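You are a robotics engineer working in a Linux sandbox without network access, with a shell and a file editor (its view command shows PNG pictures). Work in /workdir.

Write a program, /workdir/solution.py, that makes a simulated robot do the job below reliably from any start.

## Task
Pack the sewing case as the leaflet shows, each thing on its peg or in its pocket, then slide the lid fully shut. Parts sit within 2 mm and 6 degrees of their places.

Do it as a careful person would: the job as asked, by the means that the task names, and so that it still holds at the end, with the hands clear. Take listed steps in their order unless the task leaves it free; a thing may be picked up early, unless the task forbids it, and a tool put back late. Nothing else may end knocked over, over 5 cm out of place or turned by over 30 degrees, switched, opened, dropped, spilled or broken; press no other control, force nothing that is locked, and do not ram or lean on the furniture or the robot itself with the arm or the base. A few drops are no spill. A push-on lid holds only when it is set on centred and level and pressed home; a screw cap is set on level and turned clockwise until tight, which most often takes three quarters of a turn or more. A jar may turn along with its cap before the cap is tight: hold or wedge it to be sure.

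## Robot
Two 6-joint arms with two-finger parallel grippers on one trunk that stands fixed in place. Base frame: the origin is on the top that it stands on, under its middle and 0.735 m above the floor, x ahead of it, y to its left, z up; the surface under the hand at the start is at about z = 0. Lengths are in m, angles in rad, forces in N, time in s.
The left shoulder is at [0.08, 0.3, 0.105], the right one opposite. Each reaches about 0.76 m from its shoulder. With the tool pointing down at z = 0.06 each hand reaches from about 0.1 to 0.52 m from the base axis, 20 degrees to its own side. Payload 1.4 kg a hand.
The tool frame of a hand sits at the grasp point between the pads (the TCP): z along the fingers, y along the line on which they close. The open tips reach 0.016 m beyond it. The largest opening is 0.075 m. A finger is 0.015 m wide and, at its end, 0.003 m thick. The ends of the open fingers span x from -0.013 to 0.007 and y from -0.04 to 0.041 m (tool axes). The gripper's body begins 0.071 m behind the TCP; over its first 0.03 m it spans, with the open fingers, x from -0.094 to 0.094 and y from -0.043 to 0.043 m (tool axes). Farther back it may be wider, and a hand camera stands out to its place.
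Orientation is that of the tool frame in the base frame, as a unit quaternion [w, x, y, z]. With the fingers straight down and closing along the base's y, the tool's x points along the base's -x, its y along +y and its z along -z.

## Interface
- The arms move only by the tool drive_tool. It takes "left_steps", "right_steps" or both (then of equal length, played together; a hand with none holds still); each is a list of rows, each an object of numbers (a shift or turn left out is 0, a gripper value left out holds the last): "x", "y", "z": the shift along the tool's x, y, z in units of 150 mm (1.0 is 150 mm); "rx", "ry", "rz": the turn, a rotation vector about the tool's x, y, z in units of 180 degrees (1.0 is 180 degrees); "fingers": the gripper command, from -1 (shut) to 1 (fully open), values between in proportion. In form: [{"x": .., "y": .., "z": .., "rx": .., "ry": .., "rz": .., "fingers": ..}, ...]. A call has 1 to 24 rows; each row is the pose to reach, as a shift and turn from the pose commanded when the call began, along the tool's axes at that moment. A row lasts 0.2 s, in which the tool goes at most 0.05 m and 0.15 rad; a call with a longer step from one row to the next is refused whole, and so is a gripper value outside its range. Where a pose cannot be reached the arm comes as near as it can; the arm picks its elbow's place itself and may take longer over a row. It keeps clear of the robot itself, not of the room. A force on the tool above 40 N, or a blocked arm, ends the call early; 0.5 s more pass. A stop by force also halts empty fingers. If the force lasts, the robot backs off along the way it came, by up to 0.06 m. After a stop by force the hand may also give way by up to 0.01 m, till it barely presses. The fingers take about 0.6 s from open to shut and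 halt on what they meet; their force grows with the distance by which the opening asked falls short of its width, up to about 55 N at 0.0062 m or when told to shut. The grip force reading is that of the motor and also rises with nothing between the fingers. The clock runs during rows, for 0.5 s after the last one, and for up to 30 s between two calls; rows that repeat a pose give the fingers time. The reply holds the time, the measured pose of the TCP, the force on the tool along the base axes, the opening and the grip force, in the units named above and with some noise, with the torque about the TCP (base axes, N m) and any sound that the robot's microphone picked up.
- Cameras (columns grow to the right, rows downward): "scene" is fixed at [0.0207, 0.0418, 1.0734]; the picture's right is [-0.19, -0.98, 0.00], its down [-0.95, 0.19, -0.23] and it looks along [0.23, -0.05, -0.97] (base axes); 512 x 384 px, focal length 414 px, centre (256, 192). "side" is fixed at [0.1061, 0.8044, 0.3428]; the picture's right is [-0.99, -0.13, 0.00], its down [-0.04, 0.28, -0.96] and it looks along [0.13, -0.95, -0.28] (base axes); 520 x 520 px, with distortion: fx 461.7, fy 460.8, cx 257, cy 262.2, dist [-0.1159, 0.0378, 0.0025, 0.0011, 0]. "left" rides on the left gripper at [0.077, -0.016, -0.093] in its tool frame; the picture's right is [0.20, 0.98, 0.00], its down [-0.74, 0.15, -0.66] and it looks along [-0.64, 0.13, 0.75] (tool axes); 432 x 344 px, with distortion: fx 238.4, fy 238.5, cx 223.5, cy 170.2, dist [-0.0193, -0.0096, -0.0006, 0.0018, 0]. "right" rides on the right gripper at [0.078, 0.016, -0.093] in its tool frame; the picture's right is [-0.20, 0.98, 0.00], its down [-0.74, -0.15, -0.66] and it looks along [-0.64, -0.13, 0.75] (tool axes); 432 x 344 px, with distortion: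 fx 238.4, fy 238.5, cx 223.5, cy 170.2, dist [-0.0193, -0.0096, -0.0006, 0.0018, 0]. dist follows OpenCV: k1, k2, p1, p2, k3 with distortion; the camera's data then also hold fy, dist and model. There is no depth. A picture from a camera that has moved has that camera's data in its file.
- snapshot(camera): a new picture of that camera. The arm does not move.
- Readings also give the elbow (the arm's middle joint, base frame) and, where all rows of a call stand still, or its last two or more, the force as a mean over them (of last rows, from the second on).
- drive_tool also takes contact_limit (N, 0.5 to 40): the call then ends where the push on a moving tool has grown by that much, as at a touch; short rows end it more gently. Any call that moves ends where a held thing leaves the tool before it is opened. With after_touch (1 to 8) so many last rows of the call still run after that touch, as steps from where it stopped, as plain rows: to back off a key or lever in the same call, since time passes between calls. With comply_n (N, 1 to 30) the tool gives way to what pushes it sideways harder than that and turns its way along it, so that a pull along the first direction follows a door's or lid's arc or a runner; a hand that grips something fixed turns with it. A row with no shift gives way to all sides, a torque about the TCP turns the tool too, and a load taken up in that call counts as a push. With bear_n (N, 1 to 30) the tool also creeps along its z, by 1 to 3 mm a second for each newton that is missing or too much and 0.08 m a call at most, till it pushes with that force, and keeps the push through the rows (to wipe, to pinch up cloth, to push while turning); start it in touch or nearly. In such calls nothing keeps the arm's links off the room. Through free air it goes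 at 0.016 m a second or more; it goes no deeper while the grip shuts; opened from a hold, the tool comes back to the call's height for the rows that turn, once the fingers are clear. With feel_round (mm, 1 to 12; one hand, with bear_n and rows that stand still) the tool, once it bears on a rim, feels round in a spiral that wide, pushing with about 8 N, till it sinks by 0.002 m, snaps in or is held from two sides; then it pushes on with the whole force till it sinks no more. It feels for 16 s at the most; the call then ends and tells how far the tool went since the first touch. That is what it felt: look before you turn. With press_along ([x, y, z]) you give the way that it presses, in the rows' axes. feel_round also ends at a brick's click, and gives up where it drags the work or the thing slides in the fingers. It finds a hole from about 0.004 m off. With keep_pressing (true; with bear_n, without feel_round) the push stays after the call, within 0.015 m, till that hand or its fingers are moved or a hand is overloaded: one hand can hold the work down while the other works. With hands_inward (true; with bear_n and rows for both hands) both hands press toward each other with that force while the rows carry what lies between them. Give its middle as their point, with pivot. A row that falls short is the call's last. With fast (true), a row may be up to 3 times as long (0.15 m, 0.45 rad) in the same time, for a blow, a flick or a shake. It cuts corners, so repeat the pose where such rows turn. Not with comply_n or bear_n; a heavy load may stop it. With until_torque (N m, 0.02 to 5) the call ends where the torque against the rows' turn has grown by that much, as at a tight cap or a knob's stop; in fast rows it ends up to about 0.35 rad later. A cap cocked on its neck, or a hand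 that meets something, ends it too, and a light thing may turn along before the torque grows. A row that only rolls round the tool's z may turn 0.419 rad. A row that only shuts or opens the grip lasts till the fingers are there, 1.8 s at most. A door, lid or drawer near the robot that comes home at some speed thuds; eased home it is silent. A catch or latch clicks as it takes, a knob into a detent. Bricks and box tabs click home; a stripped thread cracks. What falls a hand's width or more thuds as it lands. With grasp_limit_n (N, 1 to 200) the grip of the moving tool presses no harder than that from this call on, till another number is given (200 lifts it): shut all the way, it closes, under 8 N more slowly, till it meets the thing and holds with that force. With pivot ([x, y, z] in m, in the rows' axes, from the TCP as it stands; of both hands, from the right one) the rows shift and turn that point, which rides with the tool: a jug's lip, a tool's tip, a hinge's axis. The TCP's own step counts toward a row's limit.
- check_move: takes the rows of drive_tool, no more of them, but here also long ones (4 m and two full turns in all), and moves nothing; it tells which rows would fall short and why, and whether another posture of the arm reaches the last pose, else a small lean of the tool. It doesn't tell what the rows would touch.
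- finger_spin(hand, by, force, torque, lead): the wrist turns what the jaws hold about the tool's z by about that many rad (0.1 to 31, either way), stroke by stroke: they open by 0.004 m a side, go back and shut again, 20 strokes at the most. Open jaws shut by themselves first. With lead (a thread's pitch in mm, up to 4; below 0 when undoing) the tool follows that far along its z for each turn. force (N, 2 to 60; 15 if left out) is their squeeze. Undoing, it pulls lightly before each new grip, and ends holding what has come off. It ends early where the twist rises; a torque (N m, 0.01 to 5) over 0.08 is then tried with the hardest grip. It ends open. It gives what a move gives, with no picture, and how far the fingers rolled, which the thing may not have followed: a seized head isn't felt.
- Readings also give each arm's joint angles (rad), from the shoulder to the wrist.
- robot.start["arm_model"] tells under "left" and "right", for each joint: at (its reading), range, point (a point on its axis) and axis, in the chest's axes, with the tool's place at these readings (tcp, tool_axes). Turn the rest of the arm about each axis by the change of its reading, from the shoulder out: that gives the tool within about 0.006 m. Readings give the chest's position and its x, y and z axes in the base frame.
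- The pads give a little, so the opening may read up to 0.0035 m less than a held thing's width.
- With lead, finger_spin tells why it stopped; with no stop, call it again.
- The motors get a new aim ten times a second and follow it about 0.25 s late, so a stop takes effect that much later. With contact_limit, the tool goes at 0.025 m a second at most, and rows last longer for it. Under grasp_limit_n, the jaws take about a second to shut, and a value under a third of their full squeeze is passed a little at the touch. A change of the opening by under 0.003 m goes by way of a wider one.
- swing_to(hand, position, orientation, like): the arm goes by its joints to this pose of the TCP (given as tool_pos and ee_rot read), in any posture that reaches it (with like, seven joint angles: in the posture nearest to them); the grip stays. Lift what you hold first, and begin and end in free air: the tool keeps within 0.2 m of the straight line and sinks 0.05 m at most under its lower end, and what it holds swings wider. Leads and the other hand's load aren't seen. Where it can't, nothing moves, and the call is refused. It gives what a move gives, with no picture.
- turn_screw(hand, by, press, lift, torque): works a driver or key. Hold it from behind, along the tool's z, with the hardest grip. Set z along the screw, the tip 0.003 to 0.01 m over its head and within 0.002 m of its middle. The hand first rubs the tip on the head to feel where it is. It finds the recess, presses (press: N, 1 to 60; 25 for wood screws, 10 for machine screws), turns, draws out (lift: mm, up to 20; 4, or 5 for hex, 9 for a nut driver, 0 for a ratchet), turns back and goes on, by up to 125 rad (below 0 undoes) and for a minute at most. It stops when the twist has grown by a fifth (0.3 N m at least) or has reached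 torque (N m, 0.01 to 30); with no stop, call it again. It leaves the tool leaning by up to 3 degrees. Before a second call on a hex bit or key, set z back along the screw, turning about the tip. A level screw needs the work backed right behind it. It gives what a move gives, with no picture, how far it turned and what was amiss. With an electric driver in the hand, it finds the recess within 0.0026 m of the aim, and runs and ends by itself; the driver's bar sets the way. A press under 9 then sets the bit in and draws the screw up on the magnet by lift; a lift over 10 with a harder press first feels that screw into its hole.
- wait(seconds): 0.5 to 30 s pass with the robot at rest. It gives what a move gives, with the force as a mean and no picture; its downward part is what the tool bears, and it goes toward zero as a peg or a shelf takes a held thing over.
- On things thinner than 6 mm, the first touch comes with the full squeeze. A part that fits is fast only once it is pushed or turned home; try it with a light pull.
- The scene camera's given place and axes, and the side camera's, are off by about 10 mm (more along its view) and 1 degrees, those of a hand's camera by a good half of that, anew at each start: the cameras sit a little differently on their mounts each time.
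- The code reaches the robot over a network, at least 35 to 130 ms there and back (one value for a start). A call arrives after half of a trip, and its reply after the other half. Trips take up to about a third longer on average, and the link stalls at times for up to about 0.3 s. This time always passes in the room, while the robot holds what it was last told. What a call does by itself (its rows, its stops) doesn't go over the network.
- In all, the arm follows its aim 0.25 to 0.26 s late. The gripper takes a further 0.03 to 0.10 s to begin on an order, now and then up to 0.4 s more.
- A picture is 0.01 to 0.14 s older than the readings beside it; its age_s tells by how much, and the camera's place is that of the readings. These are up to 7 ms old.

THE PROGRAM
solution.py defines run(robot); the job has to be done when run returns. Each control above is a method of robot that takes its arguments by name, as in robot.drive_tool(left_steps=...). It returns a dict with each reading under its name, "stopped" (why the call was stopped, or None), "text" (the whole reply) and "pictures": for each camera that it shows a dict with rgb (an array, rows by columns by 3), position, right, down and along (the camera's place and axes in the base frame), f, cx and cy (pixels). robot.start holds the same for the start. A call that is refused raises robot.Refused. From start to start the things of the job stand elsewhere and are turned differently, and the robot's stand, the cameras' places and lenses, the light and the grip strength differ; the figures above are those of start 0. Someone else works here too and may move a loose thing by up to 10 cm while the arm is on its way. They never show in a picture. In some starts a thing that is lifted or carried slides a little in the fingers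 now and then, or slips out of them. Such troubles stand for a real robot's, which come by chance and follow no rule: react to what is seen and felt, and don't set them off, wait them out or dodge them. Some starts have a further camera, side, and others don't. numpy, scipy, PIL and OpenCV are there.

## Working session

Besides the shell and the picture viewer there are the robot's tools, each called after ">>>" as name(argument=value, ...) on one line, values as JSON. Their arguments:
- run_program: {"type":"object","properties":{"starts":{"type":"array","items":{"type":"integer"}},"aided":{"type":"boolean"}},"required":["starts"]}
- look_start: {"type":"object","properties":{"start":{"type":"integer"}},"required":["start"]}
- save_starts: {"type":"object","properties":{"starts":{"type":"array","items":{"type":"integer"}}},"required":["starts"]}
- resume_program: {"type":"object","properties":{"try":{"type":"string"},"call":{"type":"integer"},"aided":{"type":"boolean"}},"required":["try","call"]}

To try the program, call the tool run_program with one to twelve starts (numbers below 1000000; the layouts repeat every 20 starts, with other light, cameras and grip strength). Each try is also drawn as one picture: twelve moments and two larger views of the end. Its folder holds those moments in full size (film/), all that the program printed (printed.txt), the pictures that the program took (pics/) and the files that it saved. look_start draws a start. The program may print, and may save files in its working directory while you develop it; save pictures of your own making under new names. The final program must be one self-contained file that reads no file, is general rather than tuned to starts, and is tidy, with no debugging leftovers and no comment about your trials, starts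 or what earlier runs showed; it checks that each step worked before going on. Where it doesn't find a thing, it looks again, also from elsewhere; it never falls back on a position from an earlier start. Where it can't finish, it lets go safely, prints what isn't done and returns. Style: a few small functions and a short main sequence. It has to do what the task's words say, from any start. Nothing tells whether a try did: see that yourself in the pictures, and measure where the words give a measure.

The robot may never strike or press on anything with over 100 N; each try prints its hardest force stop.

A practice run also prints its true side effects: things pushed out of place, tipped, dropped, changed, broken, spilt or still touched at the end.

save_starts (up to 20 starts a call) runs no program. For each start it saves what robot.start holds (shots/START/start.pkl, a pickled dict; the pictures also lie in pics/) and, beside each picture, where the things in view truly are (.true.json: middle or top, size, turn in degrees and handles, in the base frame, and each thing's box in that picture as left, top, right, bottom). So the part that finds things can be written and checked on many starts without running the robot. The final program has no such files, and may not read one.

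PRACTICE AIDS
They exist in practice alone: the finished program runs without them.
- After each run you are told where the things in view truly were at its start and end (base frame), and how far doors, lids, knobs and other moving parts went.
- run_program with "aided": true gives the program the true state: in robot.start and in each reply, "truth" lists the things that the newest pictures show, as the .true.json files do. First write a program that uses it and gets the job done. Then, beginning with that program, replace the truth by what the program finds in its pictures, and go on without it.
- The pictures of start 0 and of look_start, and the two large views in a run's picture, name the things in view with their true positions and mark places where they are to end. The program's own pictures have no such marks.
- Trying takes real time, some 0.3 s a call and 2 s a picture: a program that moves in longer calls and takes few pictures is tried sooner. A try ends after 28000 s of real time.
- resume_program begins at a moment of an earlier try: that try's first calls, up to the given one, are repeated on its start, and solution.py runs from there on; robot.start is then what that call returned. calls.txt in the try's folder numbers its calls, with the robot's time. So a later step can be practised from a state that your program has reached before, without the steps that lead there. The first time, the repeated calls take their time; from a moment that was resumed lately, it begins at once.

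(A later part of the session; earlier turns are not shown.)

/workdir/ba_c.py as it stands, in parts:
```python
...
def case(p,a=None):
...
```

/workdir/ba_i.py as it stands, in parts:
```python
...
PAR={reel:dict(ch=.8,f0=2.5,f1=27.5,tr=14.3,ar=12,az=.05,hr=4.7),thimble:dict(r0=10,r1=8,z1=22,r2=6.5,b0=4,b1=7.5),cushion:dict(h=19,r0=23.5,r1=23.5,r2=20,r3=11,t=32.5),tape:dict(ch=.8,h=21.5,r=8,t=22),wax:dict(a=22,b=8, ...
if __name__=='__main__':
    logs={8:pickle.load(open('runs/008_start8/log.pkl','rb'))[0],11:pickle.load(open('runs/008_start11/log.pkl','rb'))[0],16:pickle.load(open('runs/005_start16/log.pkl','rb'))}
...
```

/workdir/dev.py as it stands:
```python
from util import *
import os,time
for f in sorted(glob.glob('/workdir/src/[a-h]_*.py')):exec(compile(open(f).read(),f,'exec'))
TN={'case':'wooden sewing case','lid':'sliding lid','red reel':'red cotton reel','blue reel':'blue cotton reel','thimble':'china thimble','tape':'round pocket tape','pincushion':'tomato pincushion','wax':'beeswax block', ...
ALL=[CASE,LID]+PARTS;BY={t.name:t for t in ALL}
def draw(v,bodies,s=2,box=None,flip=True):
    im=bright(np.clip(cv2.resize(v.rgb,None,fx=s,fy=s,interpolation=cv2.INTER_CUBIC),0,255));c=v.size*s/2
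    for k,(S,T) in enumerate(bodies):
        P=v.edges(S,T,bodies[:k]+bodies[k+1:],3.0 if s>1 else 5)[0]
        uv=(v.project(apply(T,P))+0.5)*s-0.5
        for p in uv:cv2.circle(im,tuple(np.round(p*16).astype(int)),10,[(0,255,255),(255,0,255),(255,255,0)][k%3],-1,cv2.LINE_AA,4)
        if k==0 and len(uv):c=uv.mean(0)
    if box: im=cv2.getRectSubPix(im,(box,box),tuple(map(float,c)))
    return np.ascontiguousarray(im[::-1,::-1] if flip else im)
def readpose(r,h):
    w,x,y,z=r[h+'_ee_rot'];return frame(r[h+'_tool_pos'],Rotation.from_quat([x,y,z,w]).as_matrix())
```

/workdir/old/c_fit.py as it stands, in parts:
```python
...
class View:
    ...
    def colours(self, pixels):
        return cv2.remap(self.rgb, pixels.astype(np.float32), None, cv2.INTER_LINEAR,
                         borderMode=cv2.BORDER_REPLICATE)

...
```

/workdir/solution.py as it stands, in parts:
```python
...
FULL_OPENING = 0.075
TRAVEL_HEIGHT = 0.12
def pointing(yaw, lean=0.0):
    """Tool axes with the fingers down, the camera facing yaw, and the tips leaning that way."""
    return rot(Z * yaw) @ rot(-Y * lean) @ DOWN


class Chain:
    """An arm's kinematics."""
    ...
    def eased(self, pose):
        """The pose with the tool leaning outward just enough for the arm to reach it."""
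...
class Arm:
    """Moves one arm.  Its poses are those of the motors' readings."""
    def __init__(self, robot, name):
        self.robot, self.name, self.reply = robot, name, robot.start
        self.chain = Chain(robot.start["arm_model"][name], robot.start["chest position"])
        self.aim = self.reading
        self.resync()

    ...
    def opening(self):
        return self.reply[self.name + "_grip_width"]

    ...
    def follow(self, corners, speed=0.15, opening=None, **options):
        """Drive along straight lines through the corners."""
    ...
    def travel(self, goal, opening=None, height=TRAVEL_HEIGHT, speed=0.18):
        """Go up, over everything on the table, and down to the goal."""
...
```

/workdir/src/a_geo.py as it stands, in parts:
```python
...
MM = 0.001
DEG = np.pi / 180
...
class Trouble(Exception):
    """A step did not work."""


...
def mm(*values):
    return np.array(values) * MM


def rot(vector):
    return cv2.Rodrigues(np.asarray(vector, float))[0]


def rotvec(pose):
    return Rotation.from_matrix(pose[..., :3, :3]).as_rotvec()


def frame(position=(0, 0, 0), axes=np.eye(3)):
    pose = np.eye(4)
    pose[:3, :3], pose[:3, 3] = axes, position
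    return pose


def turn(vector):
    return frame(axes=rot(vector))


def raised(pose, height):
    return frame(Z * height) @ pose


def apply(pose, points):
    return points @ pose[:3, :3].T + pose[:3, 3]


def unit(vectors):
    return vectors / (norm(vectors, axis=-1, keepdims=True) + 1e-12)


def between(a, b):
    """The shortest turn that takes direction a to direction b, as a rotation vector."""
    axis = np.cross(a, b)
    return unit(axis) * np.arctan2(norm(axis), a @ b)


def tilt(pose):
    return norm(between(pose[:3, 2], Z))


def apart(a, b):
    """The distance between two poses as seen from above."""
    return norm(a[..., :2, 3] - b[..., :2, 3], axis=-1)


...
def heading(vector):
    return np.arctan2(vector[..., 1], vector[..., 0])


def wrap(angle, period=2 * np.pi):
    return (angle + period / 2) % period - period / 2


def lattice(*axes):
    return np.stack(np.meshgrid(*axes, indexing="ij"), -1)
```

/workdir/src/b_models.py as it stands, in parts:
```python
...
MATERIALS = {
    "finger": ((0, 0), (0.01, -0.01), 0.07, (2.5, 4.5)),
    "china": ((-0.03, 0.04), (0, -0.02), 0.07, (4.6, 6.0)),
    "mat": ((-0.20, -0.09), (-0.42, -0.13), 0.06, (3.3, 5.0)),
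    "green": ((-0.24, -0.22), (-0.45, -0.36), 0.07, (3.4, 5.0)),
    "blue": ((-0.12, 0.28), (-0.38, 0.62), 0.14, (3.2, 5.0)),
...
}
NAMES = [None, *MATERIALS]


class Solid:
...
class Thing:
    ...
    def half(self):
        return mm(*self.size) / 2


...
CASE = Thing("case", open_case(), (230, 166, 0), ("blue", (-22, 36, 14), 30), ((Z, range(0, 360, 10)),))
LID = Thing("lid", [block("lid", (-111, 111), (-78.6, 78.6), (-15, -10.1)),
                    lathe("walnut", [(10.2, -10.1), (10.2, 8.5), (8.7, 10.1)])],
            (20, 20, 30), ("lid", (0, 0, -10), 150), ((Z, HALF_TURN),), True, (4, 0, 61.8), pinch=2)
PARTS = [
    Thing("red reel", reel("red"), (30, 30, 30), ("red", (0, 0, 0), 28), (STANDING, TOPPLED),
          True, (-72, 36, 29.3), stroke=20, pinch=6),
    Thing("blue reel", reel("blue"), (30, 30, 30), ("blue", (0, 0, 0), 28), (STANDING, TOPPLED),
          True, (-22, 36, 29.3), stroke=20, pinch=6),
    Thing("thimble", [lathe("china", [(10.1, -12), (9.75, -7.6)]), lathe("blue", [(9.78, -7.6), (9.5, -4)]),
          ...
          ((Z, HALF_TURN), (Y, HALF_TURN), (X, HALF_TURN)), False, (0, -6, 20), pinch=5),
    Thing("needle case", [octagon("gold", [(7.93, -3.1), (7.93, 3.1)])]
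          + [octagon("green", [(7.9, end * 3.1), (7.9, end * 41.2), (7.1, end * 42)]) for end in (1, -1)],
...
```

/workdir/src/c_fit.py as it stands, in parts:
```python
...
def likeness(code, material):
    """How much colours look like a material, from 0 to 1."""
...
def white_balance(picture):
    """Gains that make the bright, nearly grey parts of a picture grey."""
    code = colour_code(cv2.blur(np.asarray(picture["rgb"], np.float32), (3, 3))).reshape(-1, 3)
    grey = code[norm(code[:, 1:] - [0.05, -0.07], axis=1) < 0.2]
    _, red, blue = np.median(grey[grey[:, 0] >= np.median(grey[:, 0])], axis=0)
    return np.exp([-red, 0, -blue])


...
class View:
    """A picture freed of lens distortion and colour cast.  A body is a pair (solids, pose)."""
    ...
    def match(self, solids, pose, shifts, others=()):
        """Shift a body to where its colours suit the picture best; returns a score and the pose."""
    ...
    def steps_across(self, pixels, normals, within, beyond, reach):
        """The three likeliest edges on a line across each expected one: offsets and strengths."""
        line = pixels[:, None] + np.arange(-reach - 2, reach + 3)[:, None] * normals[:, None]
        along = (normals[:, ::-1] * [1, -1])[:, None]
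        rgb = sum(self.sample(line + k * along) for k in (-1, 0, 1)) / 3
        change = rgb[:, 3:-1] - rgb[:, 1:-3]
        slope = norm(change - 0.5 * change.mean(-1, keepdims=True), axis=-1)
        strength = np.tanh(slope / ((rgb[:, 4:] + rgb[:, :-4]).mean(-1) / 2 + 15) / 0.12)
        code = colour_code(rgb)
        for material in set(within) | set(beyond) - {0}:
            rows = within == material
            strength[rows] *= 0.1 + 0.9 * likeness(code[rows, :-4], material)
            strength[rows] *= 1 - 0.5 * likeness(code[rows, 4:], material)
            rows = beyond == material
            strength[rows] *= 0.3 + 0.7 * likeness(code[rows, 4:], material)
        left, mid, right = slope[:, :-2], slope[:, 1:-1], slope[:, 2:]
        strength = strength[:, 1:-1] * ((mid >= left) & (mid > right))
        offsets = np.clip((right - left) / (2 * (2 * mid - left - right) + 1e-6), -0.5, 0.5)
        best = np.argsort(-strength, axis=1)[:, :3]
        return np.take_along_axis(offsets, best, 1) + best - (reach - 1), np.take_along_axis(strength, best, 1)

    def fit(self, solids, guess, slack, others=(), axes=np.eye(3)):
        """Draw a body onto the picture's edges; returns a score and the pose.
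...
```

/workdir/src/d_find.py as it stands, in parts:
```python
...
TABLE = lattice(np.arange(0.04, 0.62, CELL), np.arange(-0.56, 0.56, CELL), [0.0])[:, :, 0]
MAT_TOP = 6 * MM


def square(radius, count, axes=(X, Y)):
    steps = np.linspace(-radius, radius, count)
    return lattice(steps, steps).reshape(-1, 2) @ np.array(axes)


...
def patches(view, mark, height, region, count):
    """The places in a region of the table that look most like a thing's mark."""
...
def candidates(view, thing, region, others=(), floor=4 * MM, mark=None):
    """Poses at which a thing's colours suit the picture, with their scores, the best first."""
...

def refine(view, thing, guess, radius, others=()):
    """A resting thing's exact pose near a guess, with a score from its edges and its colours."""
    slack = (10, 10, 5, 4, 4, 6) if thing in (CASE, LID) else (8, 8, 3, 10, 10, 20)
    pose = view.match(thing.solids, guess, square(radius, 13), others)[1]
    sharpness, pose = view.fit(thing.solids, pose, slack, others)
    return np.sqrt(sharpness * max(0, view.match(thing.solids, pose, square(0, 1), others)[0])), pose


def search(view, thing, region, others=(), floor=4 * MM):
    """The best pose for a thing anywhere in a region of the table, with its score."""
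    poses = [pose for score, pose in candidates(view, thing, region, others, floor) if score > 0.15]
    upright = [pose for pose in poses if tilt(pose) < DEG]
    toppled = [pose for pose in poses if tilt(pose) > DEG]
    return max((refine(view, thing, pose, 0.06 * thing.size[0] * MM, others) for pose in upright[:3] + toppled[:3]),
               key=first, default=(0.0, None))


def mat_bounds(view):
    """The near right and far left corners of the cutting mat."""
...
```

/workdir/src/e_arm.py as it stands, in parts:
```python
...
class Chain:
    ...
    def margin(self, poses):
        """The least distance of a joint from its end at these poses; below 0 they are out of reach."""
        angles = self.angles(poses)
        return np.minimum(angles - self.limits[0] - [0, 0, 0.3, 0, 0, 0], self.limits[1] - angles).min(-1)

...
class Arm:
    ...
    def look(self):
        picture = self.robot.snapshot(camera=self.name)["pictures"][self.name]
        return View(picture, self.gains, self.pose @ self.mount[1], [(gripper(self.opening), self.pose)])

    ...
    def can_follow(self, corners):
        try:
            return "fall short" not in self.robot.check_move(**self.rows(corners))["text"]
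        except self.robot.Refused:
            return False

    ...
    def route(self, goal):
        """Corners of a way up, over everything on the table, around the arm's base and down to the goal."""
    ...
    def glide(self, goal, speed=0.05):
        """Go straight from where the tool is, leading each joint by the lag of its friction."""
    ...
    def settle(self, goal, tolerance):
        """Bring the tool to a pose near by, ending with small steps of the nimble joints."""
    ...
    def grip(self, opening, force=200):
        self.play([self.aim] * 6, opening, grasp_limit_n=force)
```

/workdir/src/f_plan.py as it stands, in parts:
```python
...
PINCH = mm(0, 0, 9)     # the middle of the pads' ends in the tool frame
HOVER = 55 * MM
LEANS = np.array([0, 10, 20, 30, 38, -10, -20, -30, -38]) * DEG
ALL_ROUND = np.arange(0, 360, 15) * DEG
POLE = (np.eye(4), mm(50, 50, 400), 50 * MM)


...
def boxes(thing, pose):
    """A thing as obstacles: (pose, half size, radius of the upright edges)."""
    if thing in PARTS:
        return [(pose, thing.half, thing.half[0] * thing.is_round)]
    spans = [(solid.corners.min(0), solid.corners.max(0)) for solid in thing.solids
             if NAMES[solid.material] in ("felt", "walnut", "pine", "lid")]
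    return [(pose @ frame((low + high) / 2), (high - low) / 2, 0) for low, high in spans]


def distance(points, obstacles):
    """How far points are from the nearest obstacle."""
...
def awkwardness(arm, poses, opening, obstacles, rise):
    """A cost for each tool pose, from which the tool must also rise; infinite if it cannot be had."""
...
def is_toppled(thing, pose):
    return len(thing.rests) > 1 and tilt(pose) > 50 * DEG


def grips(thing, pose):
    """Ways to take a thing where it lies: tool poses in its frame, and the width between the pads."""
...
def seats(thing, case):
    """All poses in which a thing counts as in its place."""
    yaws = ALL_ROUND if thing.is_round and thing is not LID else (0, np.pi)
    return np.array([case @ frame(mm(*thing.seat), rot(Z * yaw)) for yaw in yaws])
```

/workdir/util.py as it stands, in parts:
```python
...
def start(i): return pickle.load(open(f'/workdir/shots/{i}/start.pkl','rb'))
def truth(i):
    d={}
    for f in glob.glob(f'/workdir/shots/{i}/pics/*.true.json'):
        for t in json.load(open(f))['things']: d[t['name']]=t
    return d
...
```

```bash
cd /workdir && python3 - <<'E'
s=open('src/f_plan.py').read()
s=s.replace('in ("felt", "walnut", "pine", "lid")','in ("walnut", "pine", "lid")')
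s=s.replace("POLE = (np.eye(4), mm(50, 50, 400), 50 * MM)\n","")
s=s.replace("HOVER = 55 * MM\n","HOVER = 55 * MM\nWIDE, NARROW = 16 * MM, 6 * MM    # how much wider than a thing the fingers open to take it and to let go\n")
s+='''

def placings(part, case, hold):
    """Tool poses that put a held part into its place, or as deep as the fingertips allow."""
    poses = seats(part, case) @ inv(hold)
    tips = (poses @ [[-0.006, 0.007], [0, 0], [0.016, 0.016], [1, 1]])[:, 2].min(1)
    poses[:, 2, 3] += (apply(case, mm(*part.seat[:2], 14.5))[2] - tips).clip(0)
    return poses
'''
open('src/f_plan.py','w').write(s)
s=open('src/c_fit.py').read()
s=s.replace("strength[rows] *= 1 - 0.5 * likeness(code[rows, 4:], material)","strength[rows] *= 1 - (0.5 if NAMES[material] in GREYS else 0.85) * likeness(code[rows, 4:], material)")
open('src/c_fit.py','w').write(s)
s=open('src/b_models.py').read()
s=s.replace("NAMES = [None, *MATERIALS]\n",'NAMES = [None, *MATERIALS]\nGREYS = ("finger", "china")     # these look much like the table\n')
open('src/b_models.py','w').write(s)
s=open('src/d_find.py').read()
a=s.index("def refine");b=s.index("def search")
s=s[:a]+'''def measure(view, thing, guess, shifts, slack, others=(), axes=np.eye(3)):
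    """A thing's exact pose near a guess, with a score from its edges and its colours."""
    pose = view.match(thing.solids, guess, shifts, others)[1]
    sharpness, pose = view.fit(thing.solids, pose, slack, others, axes)
    return np.sqrt(sharpness * max(0, view.match(thing.solids, pose, square(0, 1), others)[0])), pose


def refine(view, thing, guess, radius, others=()):
    """Measure a thing that rests on the table or in the case."""
    if thing in PARTS:
        return measure(view, thing, guess, square(radius, 13), (8, 8, 3, 10, 10, 20), others)
    found = [(0.0, guess)]
    for reach in (radius, 8 * MM):
        shifts = np.vstack([square(reach, 11) + Z * height for height in mm(-7, 0, 7)])
        found.append(measure(view, thing, found[-1][1], shifts, (10, 10, 5, 4, 4, 6), others))
    return max(found, key=first)


def refine_held(view, thing, tool, hold):
    """Measure a thing in the fingers, where it may have slid or swung; gives its pose in the tool frame."""
    across = hold[1, :3] * [1, 1, 0] if thing.is_round else np.round(hold[1, :3] * 0.7)
    hold = frame(hold[:3, 3] * [1, 0, 1], rot(between(hold[:3, :3] @ across, Y)) @ hold[:3, :3])
    found = []
    for swing in np.array([0, 12, -12, 25, -25, 45, -45]) * DEG:
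        guess = tool @ frame(PINCH, rot(Y * swing)) @ frame(-PINCH) @ hold
        shifts = square((12 if swing else 3) * MM, 13, tool[:3, [0, 2]].T)
        found.append(measure(view, thing, guess, shifts, (4, 0.7, 4, 1.5, 5, 10 if thing is LID else 1.5),
                             axes=tool[:3, :3]))
        if found[0][0] > SURE:
            break
    score, pose = max(found, key=first)
    return score, inv(tool) @ pose


'''+s[b:]
s=s.replace("MAT_TOP = 6 * MM\n","MAT_TOP = 6 * MM\nSURE, FOUND, TRACKED = 0.55, 0.46, 0.38     # scores: beyond doubt, enough anywhere, enough where expected\n")
open('src/d_find.py','w').write(s)
E
cat > src/g_bench.py <<'E'


# ---------------------------------------------------------------- keeping track of the table

def footprint(thing, pose):
    """The table's cells that a thing covers."""
    low, high = np.percentile(np.vstack([solid.corners for solid in thing.solids]), [0, 100], axis=0)
    local = apply(inv(pose), TABLE + Z * apply(pose, (low + high) / 2)[2])
    return ((local > low) & (local < high)).all(-1)


def viewpoints(point, extra):
    """Tool poses whose camera sees a point below the fingertips, and a cost for each."""
    poses, costs = [], []
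    for depth, lean, yaw in product(mm(85, 130, 180, 240) + extra, np.arange(-20, 51, 10) * DEG, ALL_ROUND[::2]):
        pose = frame(point, pointing(yaw, lean)) @ frame([0.03 - 0.45 * depth, 0, depth] * -np.ones(3))
        poses.append(raised(pose, max(0, 0.1 - pose[2, 3])))
        costs.append(20 * depth + 4 * lean ** 2)
    return np.array(poses), np.array(costs)


class Bench:
    """The two arms, and where things were last seen."""

    def __init__(self, robot):
        self.robot, self.poses = robot, {}
        self.arms = [Arm(robot, "left"), Arm(robot, "right")]
        self.busy = list(self.arms)
        self.gains, self.scene_error = white_balance(robot.start["pictures"]["scene"]), np.zeros(3)
        self.mat = None

    def clear_for(self, user=None):
        """Fold away each arm but this one."""
        for arm in self.busy:
            if arm is not user:
                bearing = np.copysign(45 * DEG, arm.chain.base[1])
                arm.travel(frame(arm.chain.base + rot(Z * bearing) @ mm(150, 0, 118), pointing(bearing, 15 * DEG)))
        self.busy = [user] if user else []

    def scene(self, picture):
        return View({**picture, "position": picture["position"] - self.scene_error}, self.gains)

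    def overview(self):
        self.clear_for(None)
        return self.robot.snapshot(camera="scene")["pictures"]["scene"]

    def fixtures(self):
        """The camera's pole, the leaflet behind the mat, the wall beside it, and the arms' bases."""
        near, far = self.mat
        leaflet = frame([far[0] + 0.025, (near[1] + far[1]) / 2, 0], rot(Y * 25 * DEG)) @ frame(mm(50, 0, 0))
        found = [(np.eye(4), mm(50, 50, 400), 50 * MM), (leaflet, mm(50, 300, 300), 0),
                 (frame(Y * (near[1] - 0.35)), mm(900, 100, 900), 0)]
        return found + [(frame(arm.chain.base), mm(radius, radius, height), radius * MM)
                        for arm in self.arms for radius, height in ((76, 84), (35, 150))]

    def obstacles(self, ignored=None):
        return self.fixtures() + [box for thing, pose in self.poses.items() if thing is not ignored
                                  for box in boxes(thing, pose)]

    def others(self, ignored):
        return [(thing.solids, pose) for thing, pose in self.poses.items() if thing is not ignored]

    def vacant(self, *ignored):
        """The cells in front of the leaflet on which no other thing is known to lie."""
        cells = TABLE[..., 0] < self.mat[1][0] + 0.03
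        for thing, pose in self.poses.items():
            if thing not in ignored:
                cells &= ~footprint(thing, pose)
        return cells

    def note(self, thing, pose):
        """Record where a thing is; what lies in the case goes along with it."""
        if thing is CASE and CASE in self.poses:
            for other, old in self.poses.items():
                local = inv(self.poses[CASE]) @ old
                if other is not CASE and (np.abs(local[:2, 3]) < CASE.half[:2]).all():
                    self.poses[other] = pose @ local
        self.poses[thing] = pose

    def track(self, view, thing):
        """Measure a thing about where it was last seen."""
        score, pose = refine(view, thing, self.poses[thing], 15 * MM, self.others(thing))
        if score > FOUND:
            self.note(thing, pose)
        return score > FOUND

    def spot(self, view, thing):
        """Search the nearer part of a hand's picture for a thing."""
        near = norm(TABLE - view.pose[:3, 3], axis=-1) < (0.36 if thing in PARTS else 0.6)
        others = [] if thing is CASE else self.others(thing)
        found = [search(view, thing, near & self.vacant(thing, *PARTS * (thing is CASE)), others)]
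        if thing is not CASE and found[0][0] < SURE:
            floor = self.poses[CASE][2, 3] + (50 if thing is LID else 14) * MM
            cells = self.vacant(*self.poses) if thing is LID else footprint(CASE, self.poses[CASE])
            found.append(search(view, thing, near & cells, others * (thing is not LID), floor))
        score, pose = max(found, key=first)
        if score > FOUND:
            self.note(thing, pose)
        return score > FOUND

    def look_at(self, point, extra=0.0, arms=None):
        """Take a hand's picture of a point on the table."""
        poses, costs = viewpoints(point, extra)
        options = []
        for arm in arms or self.arms:
            eyes = (poses @ arm.mount[1])[:, :3, 3]
            sight = point + unit(eyes - point)[:, None] * np.arange(0.03, 0.12, 0.005)[:, None]
            hidden = distance(sight, boxes(CASE, self.poses[CASE])).min(1) < 5 * MM
            cost = costs + 5 * hidden + awkwardness(arm, poses, FULL_OPENING, self.fixtures(), 10 * MM)
            options += [(cost[k] - 0.5 * (arm in self.busy), arm, poses[k]) for k in np.flatnonzero(cost < np.inf)]
        for _, arm, pose in sorted(options, key=first)[:8]:
            self.clear_for(arm)
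            if arm.can_follow(arm.route(pose)):
                arm.travel(pose, FULL_OPENING)
                return arm.look()
        raise Trouble("no hand can look there")

    def hints(self, thing, picture):
        """Where a picture of the scene camera suggests that a thing is."""
        view, cells = self.scene(picture), self.vacant(thing, *PARTS * (thing is CASE))
        if thing in PARTS:
            mark = ("china", (0, 0, 0), 16) if thing.name == "thimble" else thing.mark
            return list(patches(view, mark, 20 * MM, cells, 2))
        return [pose[:3, 3] for _, pose in candidates(view, thing, cells)[:1]]

    def places_to_look(self, thing, picture):
        if thing in self.poses:
            yield np.r_[self.poses[thing][:2, 3], 20 * MM]
        yield from self.hints(thing, picture or self.overview())
        yield raised(self.poses[CASE], 20 * MM)[:3, 3]
        yield from lattice(mm(420, 180, 300), mm(380, 190, 0, -190, -380), mm(15)).transpose(1, 0, 2, 3).reshape(-1, 3)

    def locate(self, thing, picture=None):
        """Find a thing with the hand cameras; things not yet found are noted on the way."""
        for point in self.places_to_look(thing, picture):
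            try:
                view = self.look_at(point, 0.02 if thing in PARTS else 0.07)
            except Trouble:
                continue
            wanted = [other for other in (CASE, LID, *PARTS[::-1]) if other is thing or other not in self.poses]
            if thing in [other for other in wanted if self.spot(view, other)]:
                return
        raise Lost(f"the {thing.name} is nowhere to be seen")

    def calibrate(self, arm, rough):
        """Learn how the hand is turned against its readings from a look at the level case."""
        for extra in mm(70, 120, 30):
            view = self.look_at(raised(self.poses[CASE], 20 * MM)[:3, 3], extra, [arm])
            if self.spot(view, CASE):
                break
        else:
            raise Lost(f"the {arm.name} hand does not see the case")
        level = turn(between(self.poses[CASE][:3, 2], Z))
        swivel = wrap(heading(rough[:3, 0]) - heading((level @ self.poses[CASE])[:3, 0]))
        seen, axes = inv(arm.pose) @ self.poses[CASE], frame(axes=arm.pose[:3, :3])
        arm.chain.skew = arm.chain.skew @ axes.T @ turn(Z * swivel * (abs(swivel) < 7 * DEG)) @ level @ axes
        self.poses[CASE] = arm.pose @ seen

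    def survey(self):
        """Find the mat and the case from above, then everything with the hands."""
        picture = self.overview()
        self.mat = mat_bounds(self.scene(picture))
        score, rough = search(self.scene(picture), CASE, self.vacant())
        if score < 0.3:
            raise Lost("the case is not in sight")
        self.poses[CASE], errors = rough, []
        for arm in self.arms:
            self.calibrate(arm, rough)
            errors.append((rough - self.poses[CASE])[:3, 3] * [1, 1, 0])
        self.scene_error = np.mean(errors, axis=0)
        self.mat = mat_bounds(self.scene(picture))
        rough = {thing: self.hints(thing, picture) + [np.zeros(3)] for thing in (LID, *PARTS)}
        for thing in sorted(rough, key=lambda thing: rough[thing][0][1] + (thing.name == "thimble")):
            if thing not in self.poses:
                self.locate(thing, picture)
E
sed -i 's/^    """A step did not work."""/    """A step did not work."""\n\n\nclass Lost(Exception):\n    """The job cannot go on."""/' src/a_geo.py
cat > src/h_job.py <<'E'


# ---------------------------------------------------------------- taking and putting down

DETOUR = 5.0    # the cost of setting a part down to take it anew


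def width_between_pads(thing, hold):
    return 2 * (thing.half[0] if thing.is_round else thing.half[np.abs(hold[1, :3]).argmax()])


def placing_costs(bench, arm, part, hold):
    poses = placings(part, bench.poses[CASE], hold)
    return awkwardness(arm, poses, width_between_pads(part, hold) + NARROW, bench.obstacles(part), 35 * MM)


def lean_costs(bench, part):
    """What it costs each arm to put a part into the case, for each lean of the grip."""
    holds = inv(grips(part, np.eye(4))[0][:, 0])
    return {arm: np.array([placing_costs(bench, arm, part, hold).min() for hold in holds]) + 3 * (LEANS - 0.1) ** 2
            for arm in bench.arms}


def part_prospects(bench, part, ways):
    """The cost of what follows each way of taking a part, for each arm."""
    if is_toppled(part, bench.poses[part]):
        slant = np.arccos(-ways[..., 2, 2]) / DEG
        return {arm: np.where(slant < 62, (slant - 50) / 3, 15 + abs(slant - 90) / 10) for arm in bench.arms}
    direct = lean_costs(bench, part)
    detour = np.min(list(direct.values())) + DETOUR + 3 * LEANS ** 2
    return {arm: np.minimum(direct[arm], detour)[:, None] for arm in bench.arms}


def levelled(pose):
    """The pose without a tilt that is too small to be believed."""
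    axis = pose[:3, np.abs(pose[2, :3]).argmax()]
    error = between(axis * np.sign(axis[2]), Z)
    return frame(pose[:3, 3], rot(error * (norm(error) < 6 * DEG)) @ pose[:3, :3])


def choose_grip(bench, thing, prospects):
    """The arm, tool pose and opening with which to take a thing."""
    pose = levelled(bench.poses[thing])
    if thing.is_round and thing is not LID and not is_toppled(thing, pose):
        pose = frame(pose[:3, 3], rot(between(Z, pose[:3, 2])))
    ways, width = grips(thing, pose)
    poses, options = pose @ ways, []
    for arm, later in prospects(bench, thing, ways).items():
        cost = later + awkwardness(arm, poses, width + WIDE, bench.obstacles(thing), 25 * MM)
        cost -= (arm in bench.busy) * (norm(poses - raised(arm.aim, -HOVER), axis=(2, 3)) < 0.2)
        options += [(cost[index], arm, poses[index]) for index in zip(*np.nonzero(cost < np.inf))]
    for _, arm, tool in sorted(options, key=first)[:25]:
        bench.clear_for(arm)
        if arm.can_follow(arm.route(raised(tool, -4 * MM))):
            return arm, tool, width
    raise Trouble(f"no hand can take the {thing.name}")


def take(bench, thing, prospects):
    """Look at a thing from just above it, then grip it; returns the arm."""
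    watcher = None
    for _ in range(5):
        arm, tool, width = choose_grip(bench, thing, prospects)
        if arm is watcher and apart(tool, arm.pose) < 25 * MM and norm(rotvec(inv(tool) @ arm.pose)) < 25 * DEG:
            break
        arm.travel(raised(tool, HOVER), FULL_OPENING)
        view, watcher = arm.look(), arm
        if not bench.spot(view, thing) and not bench.track(view, thing):
            bench.locate(thing)
            watcher = None
    else:
        raise Trouble(f"the {thing.name} does not stay where it was seen")
    arm.follow([arm.chain.eased(raised(tool, HOVER))], opening=width + WIDE)
    arm.glide(raised(tool, 20 * MM), 0.1)
    arm.settle(raised(tool, 18 * MM), 3 * MM)
    arm.settle(tool, 1.2 * MM)
    arm.grip(0, 45 if thing is LID else 20)
    if abs(arm.opening - width + 1.5 * MM) > 4.5 * MM:
        arm.grip(min(FULL_OPENING, max(width, arm.opening) + WIDE))
        arm.travel(raised(tool, HOVER))
        raise Trouble(f"the fingers missed the {thing.name}")
    arm.load, arm.hold = thing, inv(arm.pose) @ levelled(bench.poses[thing])
    return arm


def watch_load(bench, arm):
    """Take a picture and measure the held thing in it."""
    view = arm.look()
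    score, hold = refine_held(view, arm.load, arm.pose, arm.hold)
    if score < TRACKED or arm.opening < width_between_pads(arm.load, hold) - 6 * MM:
        raise Trouble(f"the {arm.load.name} is not properly in the fingers")
    arm.hold, bench.poses[arm.load] = hold, arm.pose @ hold
    return view


def watch_load_and_case(bench, arm):
    view = watch_load(bench, arm)
    if not bench.track(view, CASE) and not bench.spot(view, CASE):
        raise Trouble("the case is not where it was")


def let_go(bench, arm):
    """Ease off, open a little and draw the fingers up."""
    bench.poses[arm.load], arm.load = arm.pose @ arm.hold, None
    arm.follow([arm.pose])
    arm.grip(arm.opening + NARROW + MM)
    arm.glide(arm.chain.eased(raised(arm.pose, 25 * MM)))


def resting_places(bench, part):
    """Free, even places on the table, and for each heading the cost of packing the part from there."""
    spots, radius = TABLE[25:220:12, 60:-60:12].reshape(-1, 3), part.half[0]
    inside = np.minimum(spots[:, :2] - bench.mat[0], bench.mat[1] - spots[:, :2]).min(1)
    spots = spots + np.outer(inside > 0, Z * MAT_TOP)
    room = distance(spots + Z * 8 * MM, bench.obstacles(part)) - radius
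    keep = (room > 12 * MM) & (np.abs(inside) > radius + 8 * MM)
    spots, extra = spots[keep], 8 * np.exp(-room[keep] / 0.02) + 4 * np.exp((radius - np.abs(inside[keep])) / 0.01)
    poses = np.array([[frame(Z * 0.06, pointing(yaw, lean)) for yaw in ALL_ROUND] for lean in LEANS])
    poses = np.array([frame(spot) @ poses for spot in spots])
    costs = []
    for arm, later in lean_costs(bench, part).items():
        cramped = 20 * np.exp((0.15 - norm(spots - arm.chain.base, axis=1)) / 0.03)
        strain = 10 * np.exp(-arm.chain.margin(poses).clip(-0.2) / 0.04)
        costs.append((later[:, None] + strain).min(1) + cramped[:, None])
    costs = np.min(costs, axis=0)
    for shift in range(len(ALL_ROUND)) if part.is_round else [len(ALL_ROUND) // 2]:
        costs = np.minimum(costs, np.roll(costs, shift, axis=1))
    return spots, costs + extra[:, None]


def choose_rest(bench, arm):
    """The tool pose that stands the held part where it can be taken well."""
    part = arm.load
    spots, later = resting_places(bench, part)
    corners, poses, costs = np.vstack([solid.corners for solid in part.solids]), [], []
    for lean, yaw in product(np.arange(-44, 45, 2) * DEG, ALL_ROUND):
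        pose = frame(axes=pointing(yaw, lean)) @ arm.hold
        slant = tilt(pose) / DEG
        if slant < 3 + 20 * (abs(lean) > 30 * DEG) or abs(slant - 90) < 1.5:
            poses.append([frame(spot - [*pose[:2, 3], apply(pose, corners)[:, 2].min()], pointing(yaw, lean))
                          for spot in spots])
            costs.append(later[:, round(heading(pose[:3, 0]) / ALL_ROUND[1])] + slant / 4)
    poses, costs = np.reshape(poses, (-1, 4, 4)), np.ravel(costs)
    costs += 100 * (arm.chain.margin(raised(poses, 25 * MM)) < 0.03) + 3 * apart(poses, arm.pose)
    best = np.argsort(costs)[:3000]
    costs = costs[best] + awkwardness(arm, poses[best], arm.opening + NARROW, bench.obstacles(part), 25 * MM)
    if not np.isfinite(costs).any():
        raise Trouble(f"there is no room to set the {part.name} down")
    return poses[best[costs.argmin()]]


def set_aside(bench, arm):
    tool = choose_rest(bench, arm)
    arm.travel(raised(tool, 20 * MM))
    arm.settle(raised(tool, 8 * MM), 3 * MM)
    arm.glide(raised(tool, -4 * MM), 0.02)
    let_go(bench, arm)


# ---------------------------------------------------------------- packing

def is_seated(bench, view, part):
    """Whether a picture shows the part sitting in its place."""
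    seat = seats(part, bench.poses[CASE])[0]
    score, pose = measure(view, part, seat, square(0, 1), (0.7, 0.7, 3, 5, 5, 2), bench.others(part))
    error = inv(seat) @ pose
    seated = score > TRACKED and norm(error[:3, 3]) < 2 * MM and tilt(error) < 5 * DEG
    if seated:
        bench.poses[part] = seat
    return seated


def work_in(arm, goal):
    """Lower the held part; where it meets a rim, circle with a light push until it sinks."""
    arm.glide(raised(goal, -2 * MM), 0.02)
    for radius in mm(2, 3, 4, 5, 6, 8):
        height = arm.pose[2, 3] - goal[2, 3]
        if height < 2 * MM:
            break
        circle = [frame(rot(Z * angle) @ [radius, 0, height - 7 * MM]) @ goal for angle in np.arange(14) * np.pi / 5]
        arm.follow(circle + [raised(goal, -6 * MM)])
    arm.follow([raised(goal, -10 * MM)])
    return arm.pose[2, 3] - goal[2, 3] < 2 * MM


def insert(bench, arm):
    """Put the held part into its place; returns False if this grip is no good for that."""
    part, choice = arm.load, None
    for _ in range(4):
        costs = placing_costs(bench, arm, part, arm.hold)
        if costs.min() > np.min(list(lean_costs(bench, part).values())) + DETOUR + 2 or np.isinf(costs.min()):
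            return False
        goals = placings(part, bench.poses[CASE], arm.hold)
        if choice is not None and costs[choice] < costs.min() + 1 and apart(goals[choice], arm.pose) < 25 * MM:
            break
        choice = costs.argmin()
        arm.travel(raised(goals[choice], TRAVEL_HEIGHT - goals[choice][2, 3]))
        watch_load_and_case(bench, arm)
    goal = placings(part, bench.poses[CASE], arm.hold)[choice]
    arm.follow([arm.chain.eased(raised(goal, arm.aim[2, 3] - goal[2, 3]))])
    arm.glide(arm.chain.eased(raised(goal, 35 * MM)), 0.1)
    for attempt in range(8):
        arm.settle(raised(goal, (part.stroke + 3) * MM), MM)
        watch_load_and_case(bench, arm)
        goal = placings(part, bench.poses[CASE], arm.hold)[choice]
        if apart(goal, arm.pose) > 15 * MM or arm.chain.margin(goal) < 0.01:
            raise Trouble(f"the {part.name} is not over its place")
        if apart(goal, arm.pose) < 3 * MM:
            arm.settle(raised(goal, (part.stroke + 1) * MM), 0.6 * MM)
            if work_in(arm, goal):
                let_go(bench, arm)
                return True
    raise Trouble(f"the {part.name} does not go in")


def recover(bench, trouble):
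    """After a mishap, put down what is still held and find the case again."""
    print("Trying again:", trouble)
    for arm in bench.arms:
        if arm.load and arm.opening > 8 * MM:
            set_aside(bench, arm)
        elif arm.load:
            bench.poses[arm.load], arm.load = arm.pose @ arm.hold, None
    bench.locate(CASE)


def pack(bench, part):
    for _ in range(8):
        try:
            arm = take(bench, part, part_prospects)
            if is_toppled(part, bench.poses[part]) or not insert(bench, arm):
                arm.travel(raised(arm.pose, max(0, 0.07 - arm.pose[2, 3])))
                watch_load(bench, arm)
                set_aside(bench, arm)
                continue
            arm.travel(raised(arm.pose, TRAVEL_HEIGHT - arm.pose[2, 3]))
            view = arm.look()
            if bench.track(view, CASE) and is_seated(bench, view, part):
                return
        except Trouble as trouble:
            recover(bench, trouble)
    raise Lost(f"the {part.name} could not be packed")


def run(robot):
    bench = Bench(robot)
    bench.survey()
    for part in PARTS:
        pack(bench, part)
    bench.clear_for(None)
E
cat > src/z_dev.py <<'E'


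# ================================================================ DEV OVERLAY
import pickle,time,traceback,sys
np.set_printoptions(precision=1,suppress=True,linewidth=200)
LOG=[];ST={'n':0,'bench':None,'truth':{},'moves':[]}
def _p(T):return '-' if T is None else '%s h%.0f t%.1f'%(T[:3,3]*1000,heading(T[:3,0])/DEG,min(tilt(T),np.pi-tilt(T))/DEG)
def _say(*a):print('%3d'%ST['n'],*a)
def _state():
    b=ST['bench']
    return b and dict(poses={t.name:p.copy() for t,p in b.poses.items()},mat=b.mat,err=b.scene_error,busy=[a.name for a in b.busy],arms={a.name:dict(load=a.load and a.load.name,hold=a.hold,skew=a.chain.skew,mount=a.mount,gains=a.gains,pose=a.pose,opening=a.opening) for a in b.arms})
class _Robot:
    def __init__(s,r):s.r=r;s.start=r.start;s.Refused=r.Refused
    def __getattr__(s,n):
        def f(**k):
            if LOG and 'after' not in LOG[-1]:LOG[-1]['after']=_state()
            if len(LOG)>MAXPICS:raise SystemError('too many pictures')
            ST['n']+=1;x=getattr(s.r,n)(**k)
            if n=='snapshot':
                ST['truth'].update({t['name']:t for t in x.get('truth',[])})
                LOG.append(dict(n=ST['n'],cam=k['camera'],pic=x['pictures'][k['camera']],before=_state(),truth=dict(ST['truth']),why=[f.name for f in traceback.extract_stack()[:-1] if f.name not in('g','run','look')][-3:]))
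                _say('pic',len(LOG)-1,k['camera'])
            elif n!='check_move':
                ST['moves'].append((ST['n'],n,k,{a:b for a,b in x.items() if a not in('pictures','truth')}))
                if x['stopped']:_say('STOPPED',x['stopped'])
                for a in x:
                    if 'sound' in a or 'heard' in a or 'micro' in a:_say('SOUND',x[a])
            return x
        return f
def _wrap(o,n,post=None,pre=None):
    f=o[n] if isinstance(o,dict) else getattr(o,n)
    def g(*a,**k):
        if pre:pre(*a,**k)
        r=f(*a,**k)
        if post:post(r,*a,**k)
        return r
    o.__setitem__(n,g) if isinstance(o,dict) else setattr(o,n,g)
G=globals();MAXPICS=170
def _m(r,v,t,*a,**k):ST['m']=r;ST['best']=max(ST.get('best',0),r[0])
_wrap(G,'measure',_m)
def _z(*a,**k):ST['best']=0
_wrap(Bench,'spot',lambda r,b,v,t:(r or ST['best']>.3) and _say('  spot',t.name,r,'%.2f'%ST['best'],_p(b.poses.get(t))),_z)
_wrap(Bench,'track',lambda r,b,v,t:_say('  track',t.name,r,'%.2f'%ST['best'],_p(b.poses.get(t))),_z)
_wrap(Bench,'locate',None,lambda b,t,*a:_say('locate',t.name))
_wrap(Bench,'calibrate',lambda r,b,a,*x:_say('skew',a.name,rotvec(a.chain.skew)/DEG,'mount %.2f'%a.mount[0],_p(b.poses[CASE])))
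_wrap(Bench,'survey',lambda r,b:_say('scene error',b.scene_error*1000,'mat',np.array(b.mat).ravel()*1000))
_wrap(Bench,'__init__',lambda r,b,x:ST.update(bench=b))
_wrap(G,'refine_held',lambda r,v,t,*a:_say('  held %.2f'%r[0],r[1][:3,3]*1000,'axis',np.arcsin(r[1][:2,2])/DEG))
_wrap(G,'choose_grip',lambda r,b,t,*a:_say(' grip',r[0].name,_p(r[1])))
_wrap(G,'take',lambda r,b,t,*a:_say(' took',t.name,'w %.1f'%(r.opening*1000),r.hold[:3,3]*1000,'axis',np.arcsin(r.hold[:2,2])/DEG))
_wrap(G,'choose_rest',lambda r,*a:_say(' rest',_p(r)))
_wrap(G,'is_seated',lambda r,b,v,t:_say('  seated',t.name,r,'%.2f'%ST['m'][0],_p(inv(seats(t,b.poses[CASE])[0])@ST['m'][1])))
def _s0(*a):ST['s']=ST['n']
_wrap(Arm,'settle',lambda r,a,g,t:t<.0015 and _say('   settle',ST['n']-ST['s'],(a.pose-g)[:3,3]*1000),_s0)
def _w0(a,g,*x):ST['w']=g
_wrap(G,'work_in',lambda r,*a:(_say(' work_in',r),ST.pop('w')),_w0)
_wrap(Arm,'follow',lambda r,a,*x,**k:'w' in ST and _say('    at',(a.pose-ST['w'])[:3,3]*1000,'F',a.reply[a.name+'_ft_force']))
MARKS={}
def _mark(b,t=LID):MARKS[t.name]=(ST['n'],_state());_say('=====',t.name,'cpu %.0f'%time.process_time())
_wrap(G,'pack',None,_mark)
if 'shut' in G:_wrap(G,'shut',None,_mark)
_run=run
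def run(robot):
    try:_run(_Robot(robot))
    except Exception:traceback.print_exc(file=sys.stdout)
    if LOG and 'after' not in LOG[-1]:LOG[-1]['after']=_state()
    _say('END pics',len(LOG),'cpu %.0f'%time.process_time())
    pickle.dump(dict(log=LOG,moves=ST['moves'],marks=MARKS),open('log.pkl','wb'))
E
cat > mk.sh <<'E'
cd /workdir; cat src/[a-i]_*.py > clean.py; if [ "$1" = final ]; then cp clean.py solution.py; else cat clean.py src/z_dev.py $1 > solution.py; fi; python3 -c "import ast;ast.parse(open('solution.py').read())"; wc -l clean.py
E
sed -i 's/\[a-h\]_/[a-i]_/' dev.py
cat > plan_test.py <<'E'
from dev import *
def fake(i):
    s=start(i);tr=truth(i);tr={**truth((i+20)%40),**tr};b=Bench.__new__(Bench);b.arms=[];b.busy=[];b.poses={}
    for h in('left','right'):
        a=Arm.__new__(Arm);a.name=h;a.reply=dict(s);a.chain=Chain(s['arm_model'][h],s['chest position']);a.order=a.pose;a.can_follow=lambda c:True;a.load=None;b.arms.append(a)
    b.clear_for=lambda a:0
    m=np.array(tr['sewing case project board']['centre'][:2]);b.mat=(m-[.16,.35],m+[.16,.35])
    for t in ALL:
        if TN[t.name] not in tr:continue
        x=tr[TN[t.name]];c=np.array(x['centre']);R=rot(Z*(x['yaw']+90*(t.name=='needle case'))*DEG)
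        if t is CASE:c[2]=.006
        if t is LID:c[2]+=.0025
        if x['tilt']>60 and t.name!='needle case':R=R@rot(X*np.pi/2) if t.name=='wax' else rot(X*np.pi/2)
        b.poses[t]=frame(c,R)
    return b
def put(a,T):
    a.order=T;a.reply[a.name+'_tool_pos']=T[:3,3];a.reply[a.name+'_ee_rot']=np.roll(Rotation.from_matrix(T[:3,:3]).as_quat(),1)
if __name__=='__main__':
  for i in range(int(sys.argv[1]),int(sys.argv[2])):
    b=fake(i);row='%2d'%i;t0=time.time()
    for t in PARTS:
        row+=' |'+t.name[:3]
        if t not in b.poses:continue
        try:
          for k in range(4):
            a,T,w=choose_grip(b,t,part_prospects);a.load=t;a.hold=inv(T)@b.poses[t];put(a,T);a.reply[a.name+'_grip_width']=w
            c=placing_costs(b,a,t,a.hold).min();ln=np.arcsin(-T[2,0])/DEG
            row+=' %s%.0f:%.1f'%(a.name[0],ln,awkwardness(a,T[None],w+WIDE,b.obstacles(t),.025)[0])
            if is_toppled(t,b.poses[t]) or c>np.min(list(lean_costs(b,t).values()))+DETOUR+2:
                P=choose_rest(b,a)@a.hold;row+=' >(%d,%d,t%d)'%(*(P[:2,3]*1000),tilt(P)/DEG)
                b.poses[t]=P if tilt(P)>1 else frame(P[:3,3],rot(Z*heading(P[:3,0])))
            else:row+='+%.1f'%c;break
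        except Trouble as e:row+=' FAIL '+str(e)
        b.poses[t]=seats(t,b.poses[CASE])[0]
    print(row,'%.0fs'%(time.time()-t0))
E
export OMP_NUM_THREADS=1 OPENBLAS_NUM_THREADS=1; python3 plan_test.py 0 10 > o1 2>&1 & python3 plan_test.py 10 20 > o2 2>&1; wait; cat o1 o2
```

```text
 0 |red l10:0.0+0.4 |blu r10:0.1+0.4 |thi l20:0.0+1.7 |tap r-10:0.2+0.8 |pin r20:0.0+0.4 |wax l10:0.1+0.4 |nee r10:0.1+2.4 1s
 1 |red l-0:0.0+0.3 |blu l10:0.0+0.2 |thi l10:0.0+1.5 |tap l-0:0.3+0.5 |pin r20:0.0+0.3 |wax l-0:0.0+0.3 |nee r10:0.1+2.3 1s
 2 |red l20:0.0+0.3 |blu r10:0.0+0.2 |thi r30:0.0+1.4 |tap r-0:0.0+0.7 |pin r-0:0.0+0.8 |wax l20:0.1+0.6 |nee r-0:0.1+2.4 1s
 3 |red l10:0.0+0.3 |blu r10:0.1+0.3 |thi l20:0.1+1.7 |tap l-0:0.0+0.4 |pin l20:0.0+0.4 |wax l10:0.0+0.4 |nee l10:0.1+2.4 1s
 4 |red l-0:0.0+0.3 |blu l10:0.0+0.2 |thi l10:0.0+1.5 |tap r30:0.1+0.5 |pin l-0:0.0+0.5 |wax l-0:0.1+0.3 |nee r10:0.1+2.3 1s
 5 |red l10:0.0+0.4 |blu l10:0.0+0.2 |thi r10:0.0+1.5 |tap l-0:0.4+0.6 |pin l20:0.0+0.3 |wax r30:4.4+0.3 |nee r10:0.1+2.3 1s
 6 |red l10:0.0+0.3 |blu l10:0.2+0.2 |thi l10:0.0+1.4 |tap r20:0.2+0.6 |pin r20:0.0+0.3 |wax l-0:0.2+0.3 |nee r10:0.0+2.3 1s
 7 |red l10:0.0+0.3 |blu r10:0.0+0.4 |thi r10:0.1+1.7 |tap l-0:0.2+0.6 |pin l20:0.0+0.4 |wax r10:0.3+0.5 |nee l10:0.1+2.4 1s
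 8 |red l-0:0.0+0.3 |blu l10:0.0+0.2 |thi l38:0.9 >(474,424,t7) l10:0.1+1.3 |tap l-0:0.2+0.6 |pin l20:0.0+0.4 |wax l-0:0.2+0.3 |nee r10:0.1+2.3 3s
 9 |red l-0:0.1+0.3 |blu l20:0.1+0.2 |thi l10:0.1+1.4 |tap r-30:0.1 >(90,-127,t0) l-0:0.2+0.4 |pin r20:0.0+0.3 |wax l-0:0.0+0.2 |nee l10:0.1+2.3 3s
10 |red l-0:0.0+0.2 |blu l10:0.0+0.2 |thi r20:0.1+1.5 |tap r-0:0.0+0.4 |pin r20:0.0+0.3 |wax l20:0.9+0.6 |nee FAIL no hand can take the needle case 1s
11 |red l-0:0.0+0.3 |blu l10:0.0+0.2 |thi r30:0.6+1.5 |tap l-0:0.0+0.3 |pin l20:0.0+0.4 |wax l-0:0.1+0.3 |nee l10:0.1+2.3 1s
12 |red l10:0.0+0.3 |blu r10:0.0+0.2 |thi l20:0.0+1.4 |tap r-0:0.0+0.7 |pin l20:0.0+0.3 |wax l10:0.2+0.4 |nee l10:0.1+2.3 1s
13 |red l10:0.0+0.4 |blu l10:0.0+0.2 |thi l10:0.0+1.5 |tap l-0:0.0+0.5 |pin l-0:0.0+0.8 |wax l-0:0.1+0.3 |nee l10:0.1+2.4 1s
14 |red r38:0.0+0.2 |blu r10:0.0+0.2 |thi r20:0.0+1.3 |tap r-0:0.0+0.7 |pin r20:0.0+0.5 |wax l-0:0.1 >(282,160,t0) r20:0.1+0.4 |nee r-0:0.0+2.4 2s
15 |red l10:0.1+0.3 |blu l10:0.0+0.2 |thi l10:0.0+1.4 |tap l-0:0.3+0.4 |pin l10:0.0+0.6 |wax l-0:0.1+0.3 |nee r10:0.1+2.4 1s
16 |red l10:0.0+0.4 |blu l10:0.0+0.2 |thi l10:0.1+1.9 |tap l-0:0.0+0.5 |pin l20:0.0+0.4 |wax l10:0.0+0.4 |nee l10:0.1+2.4 1s
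17 |red l-0:0.1+0.2 |blu r10:0.0+0.3 |thi l20:0.1+1.7 |tap r-0:0.0+0.4 |pin r20:0.0+0.3 |wax FAIL no hand can take the wax |nee r-30:0.8 >(354,-199,t0) r10:0.2+2.3 3s
18 |red l10:0.0+0.4 |blu r10:0.1+0.4 |thi r10:0.1+1.5 |tap l-0:0.3+0.5 |pin l20:0.0+0.5 |wax l10:0.2+0.4 |nee l10:0.1+2.4 1s
19 |red l10:0.0+0.3 |blu r20:0.3+0.2 |thi r20:0.0+1.5 |tap r-0:0.0+0.9 |pin l20:0.0+0.4 |wax l-38:0.8 >(402,352,t7) l10:0.2+0.4 |nee l10:0.1+2.3 2s
```

```bash
cd /workdir && sh mk.sh
```

```text
1249 clean.py
```

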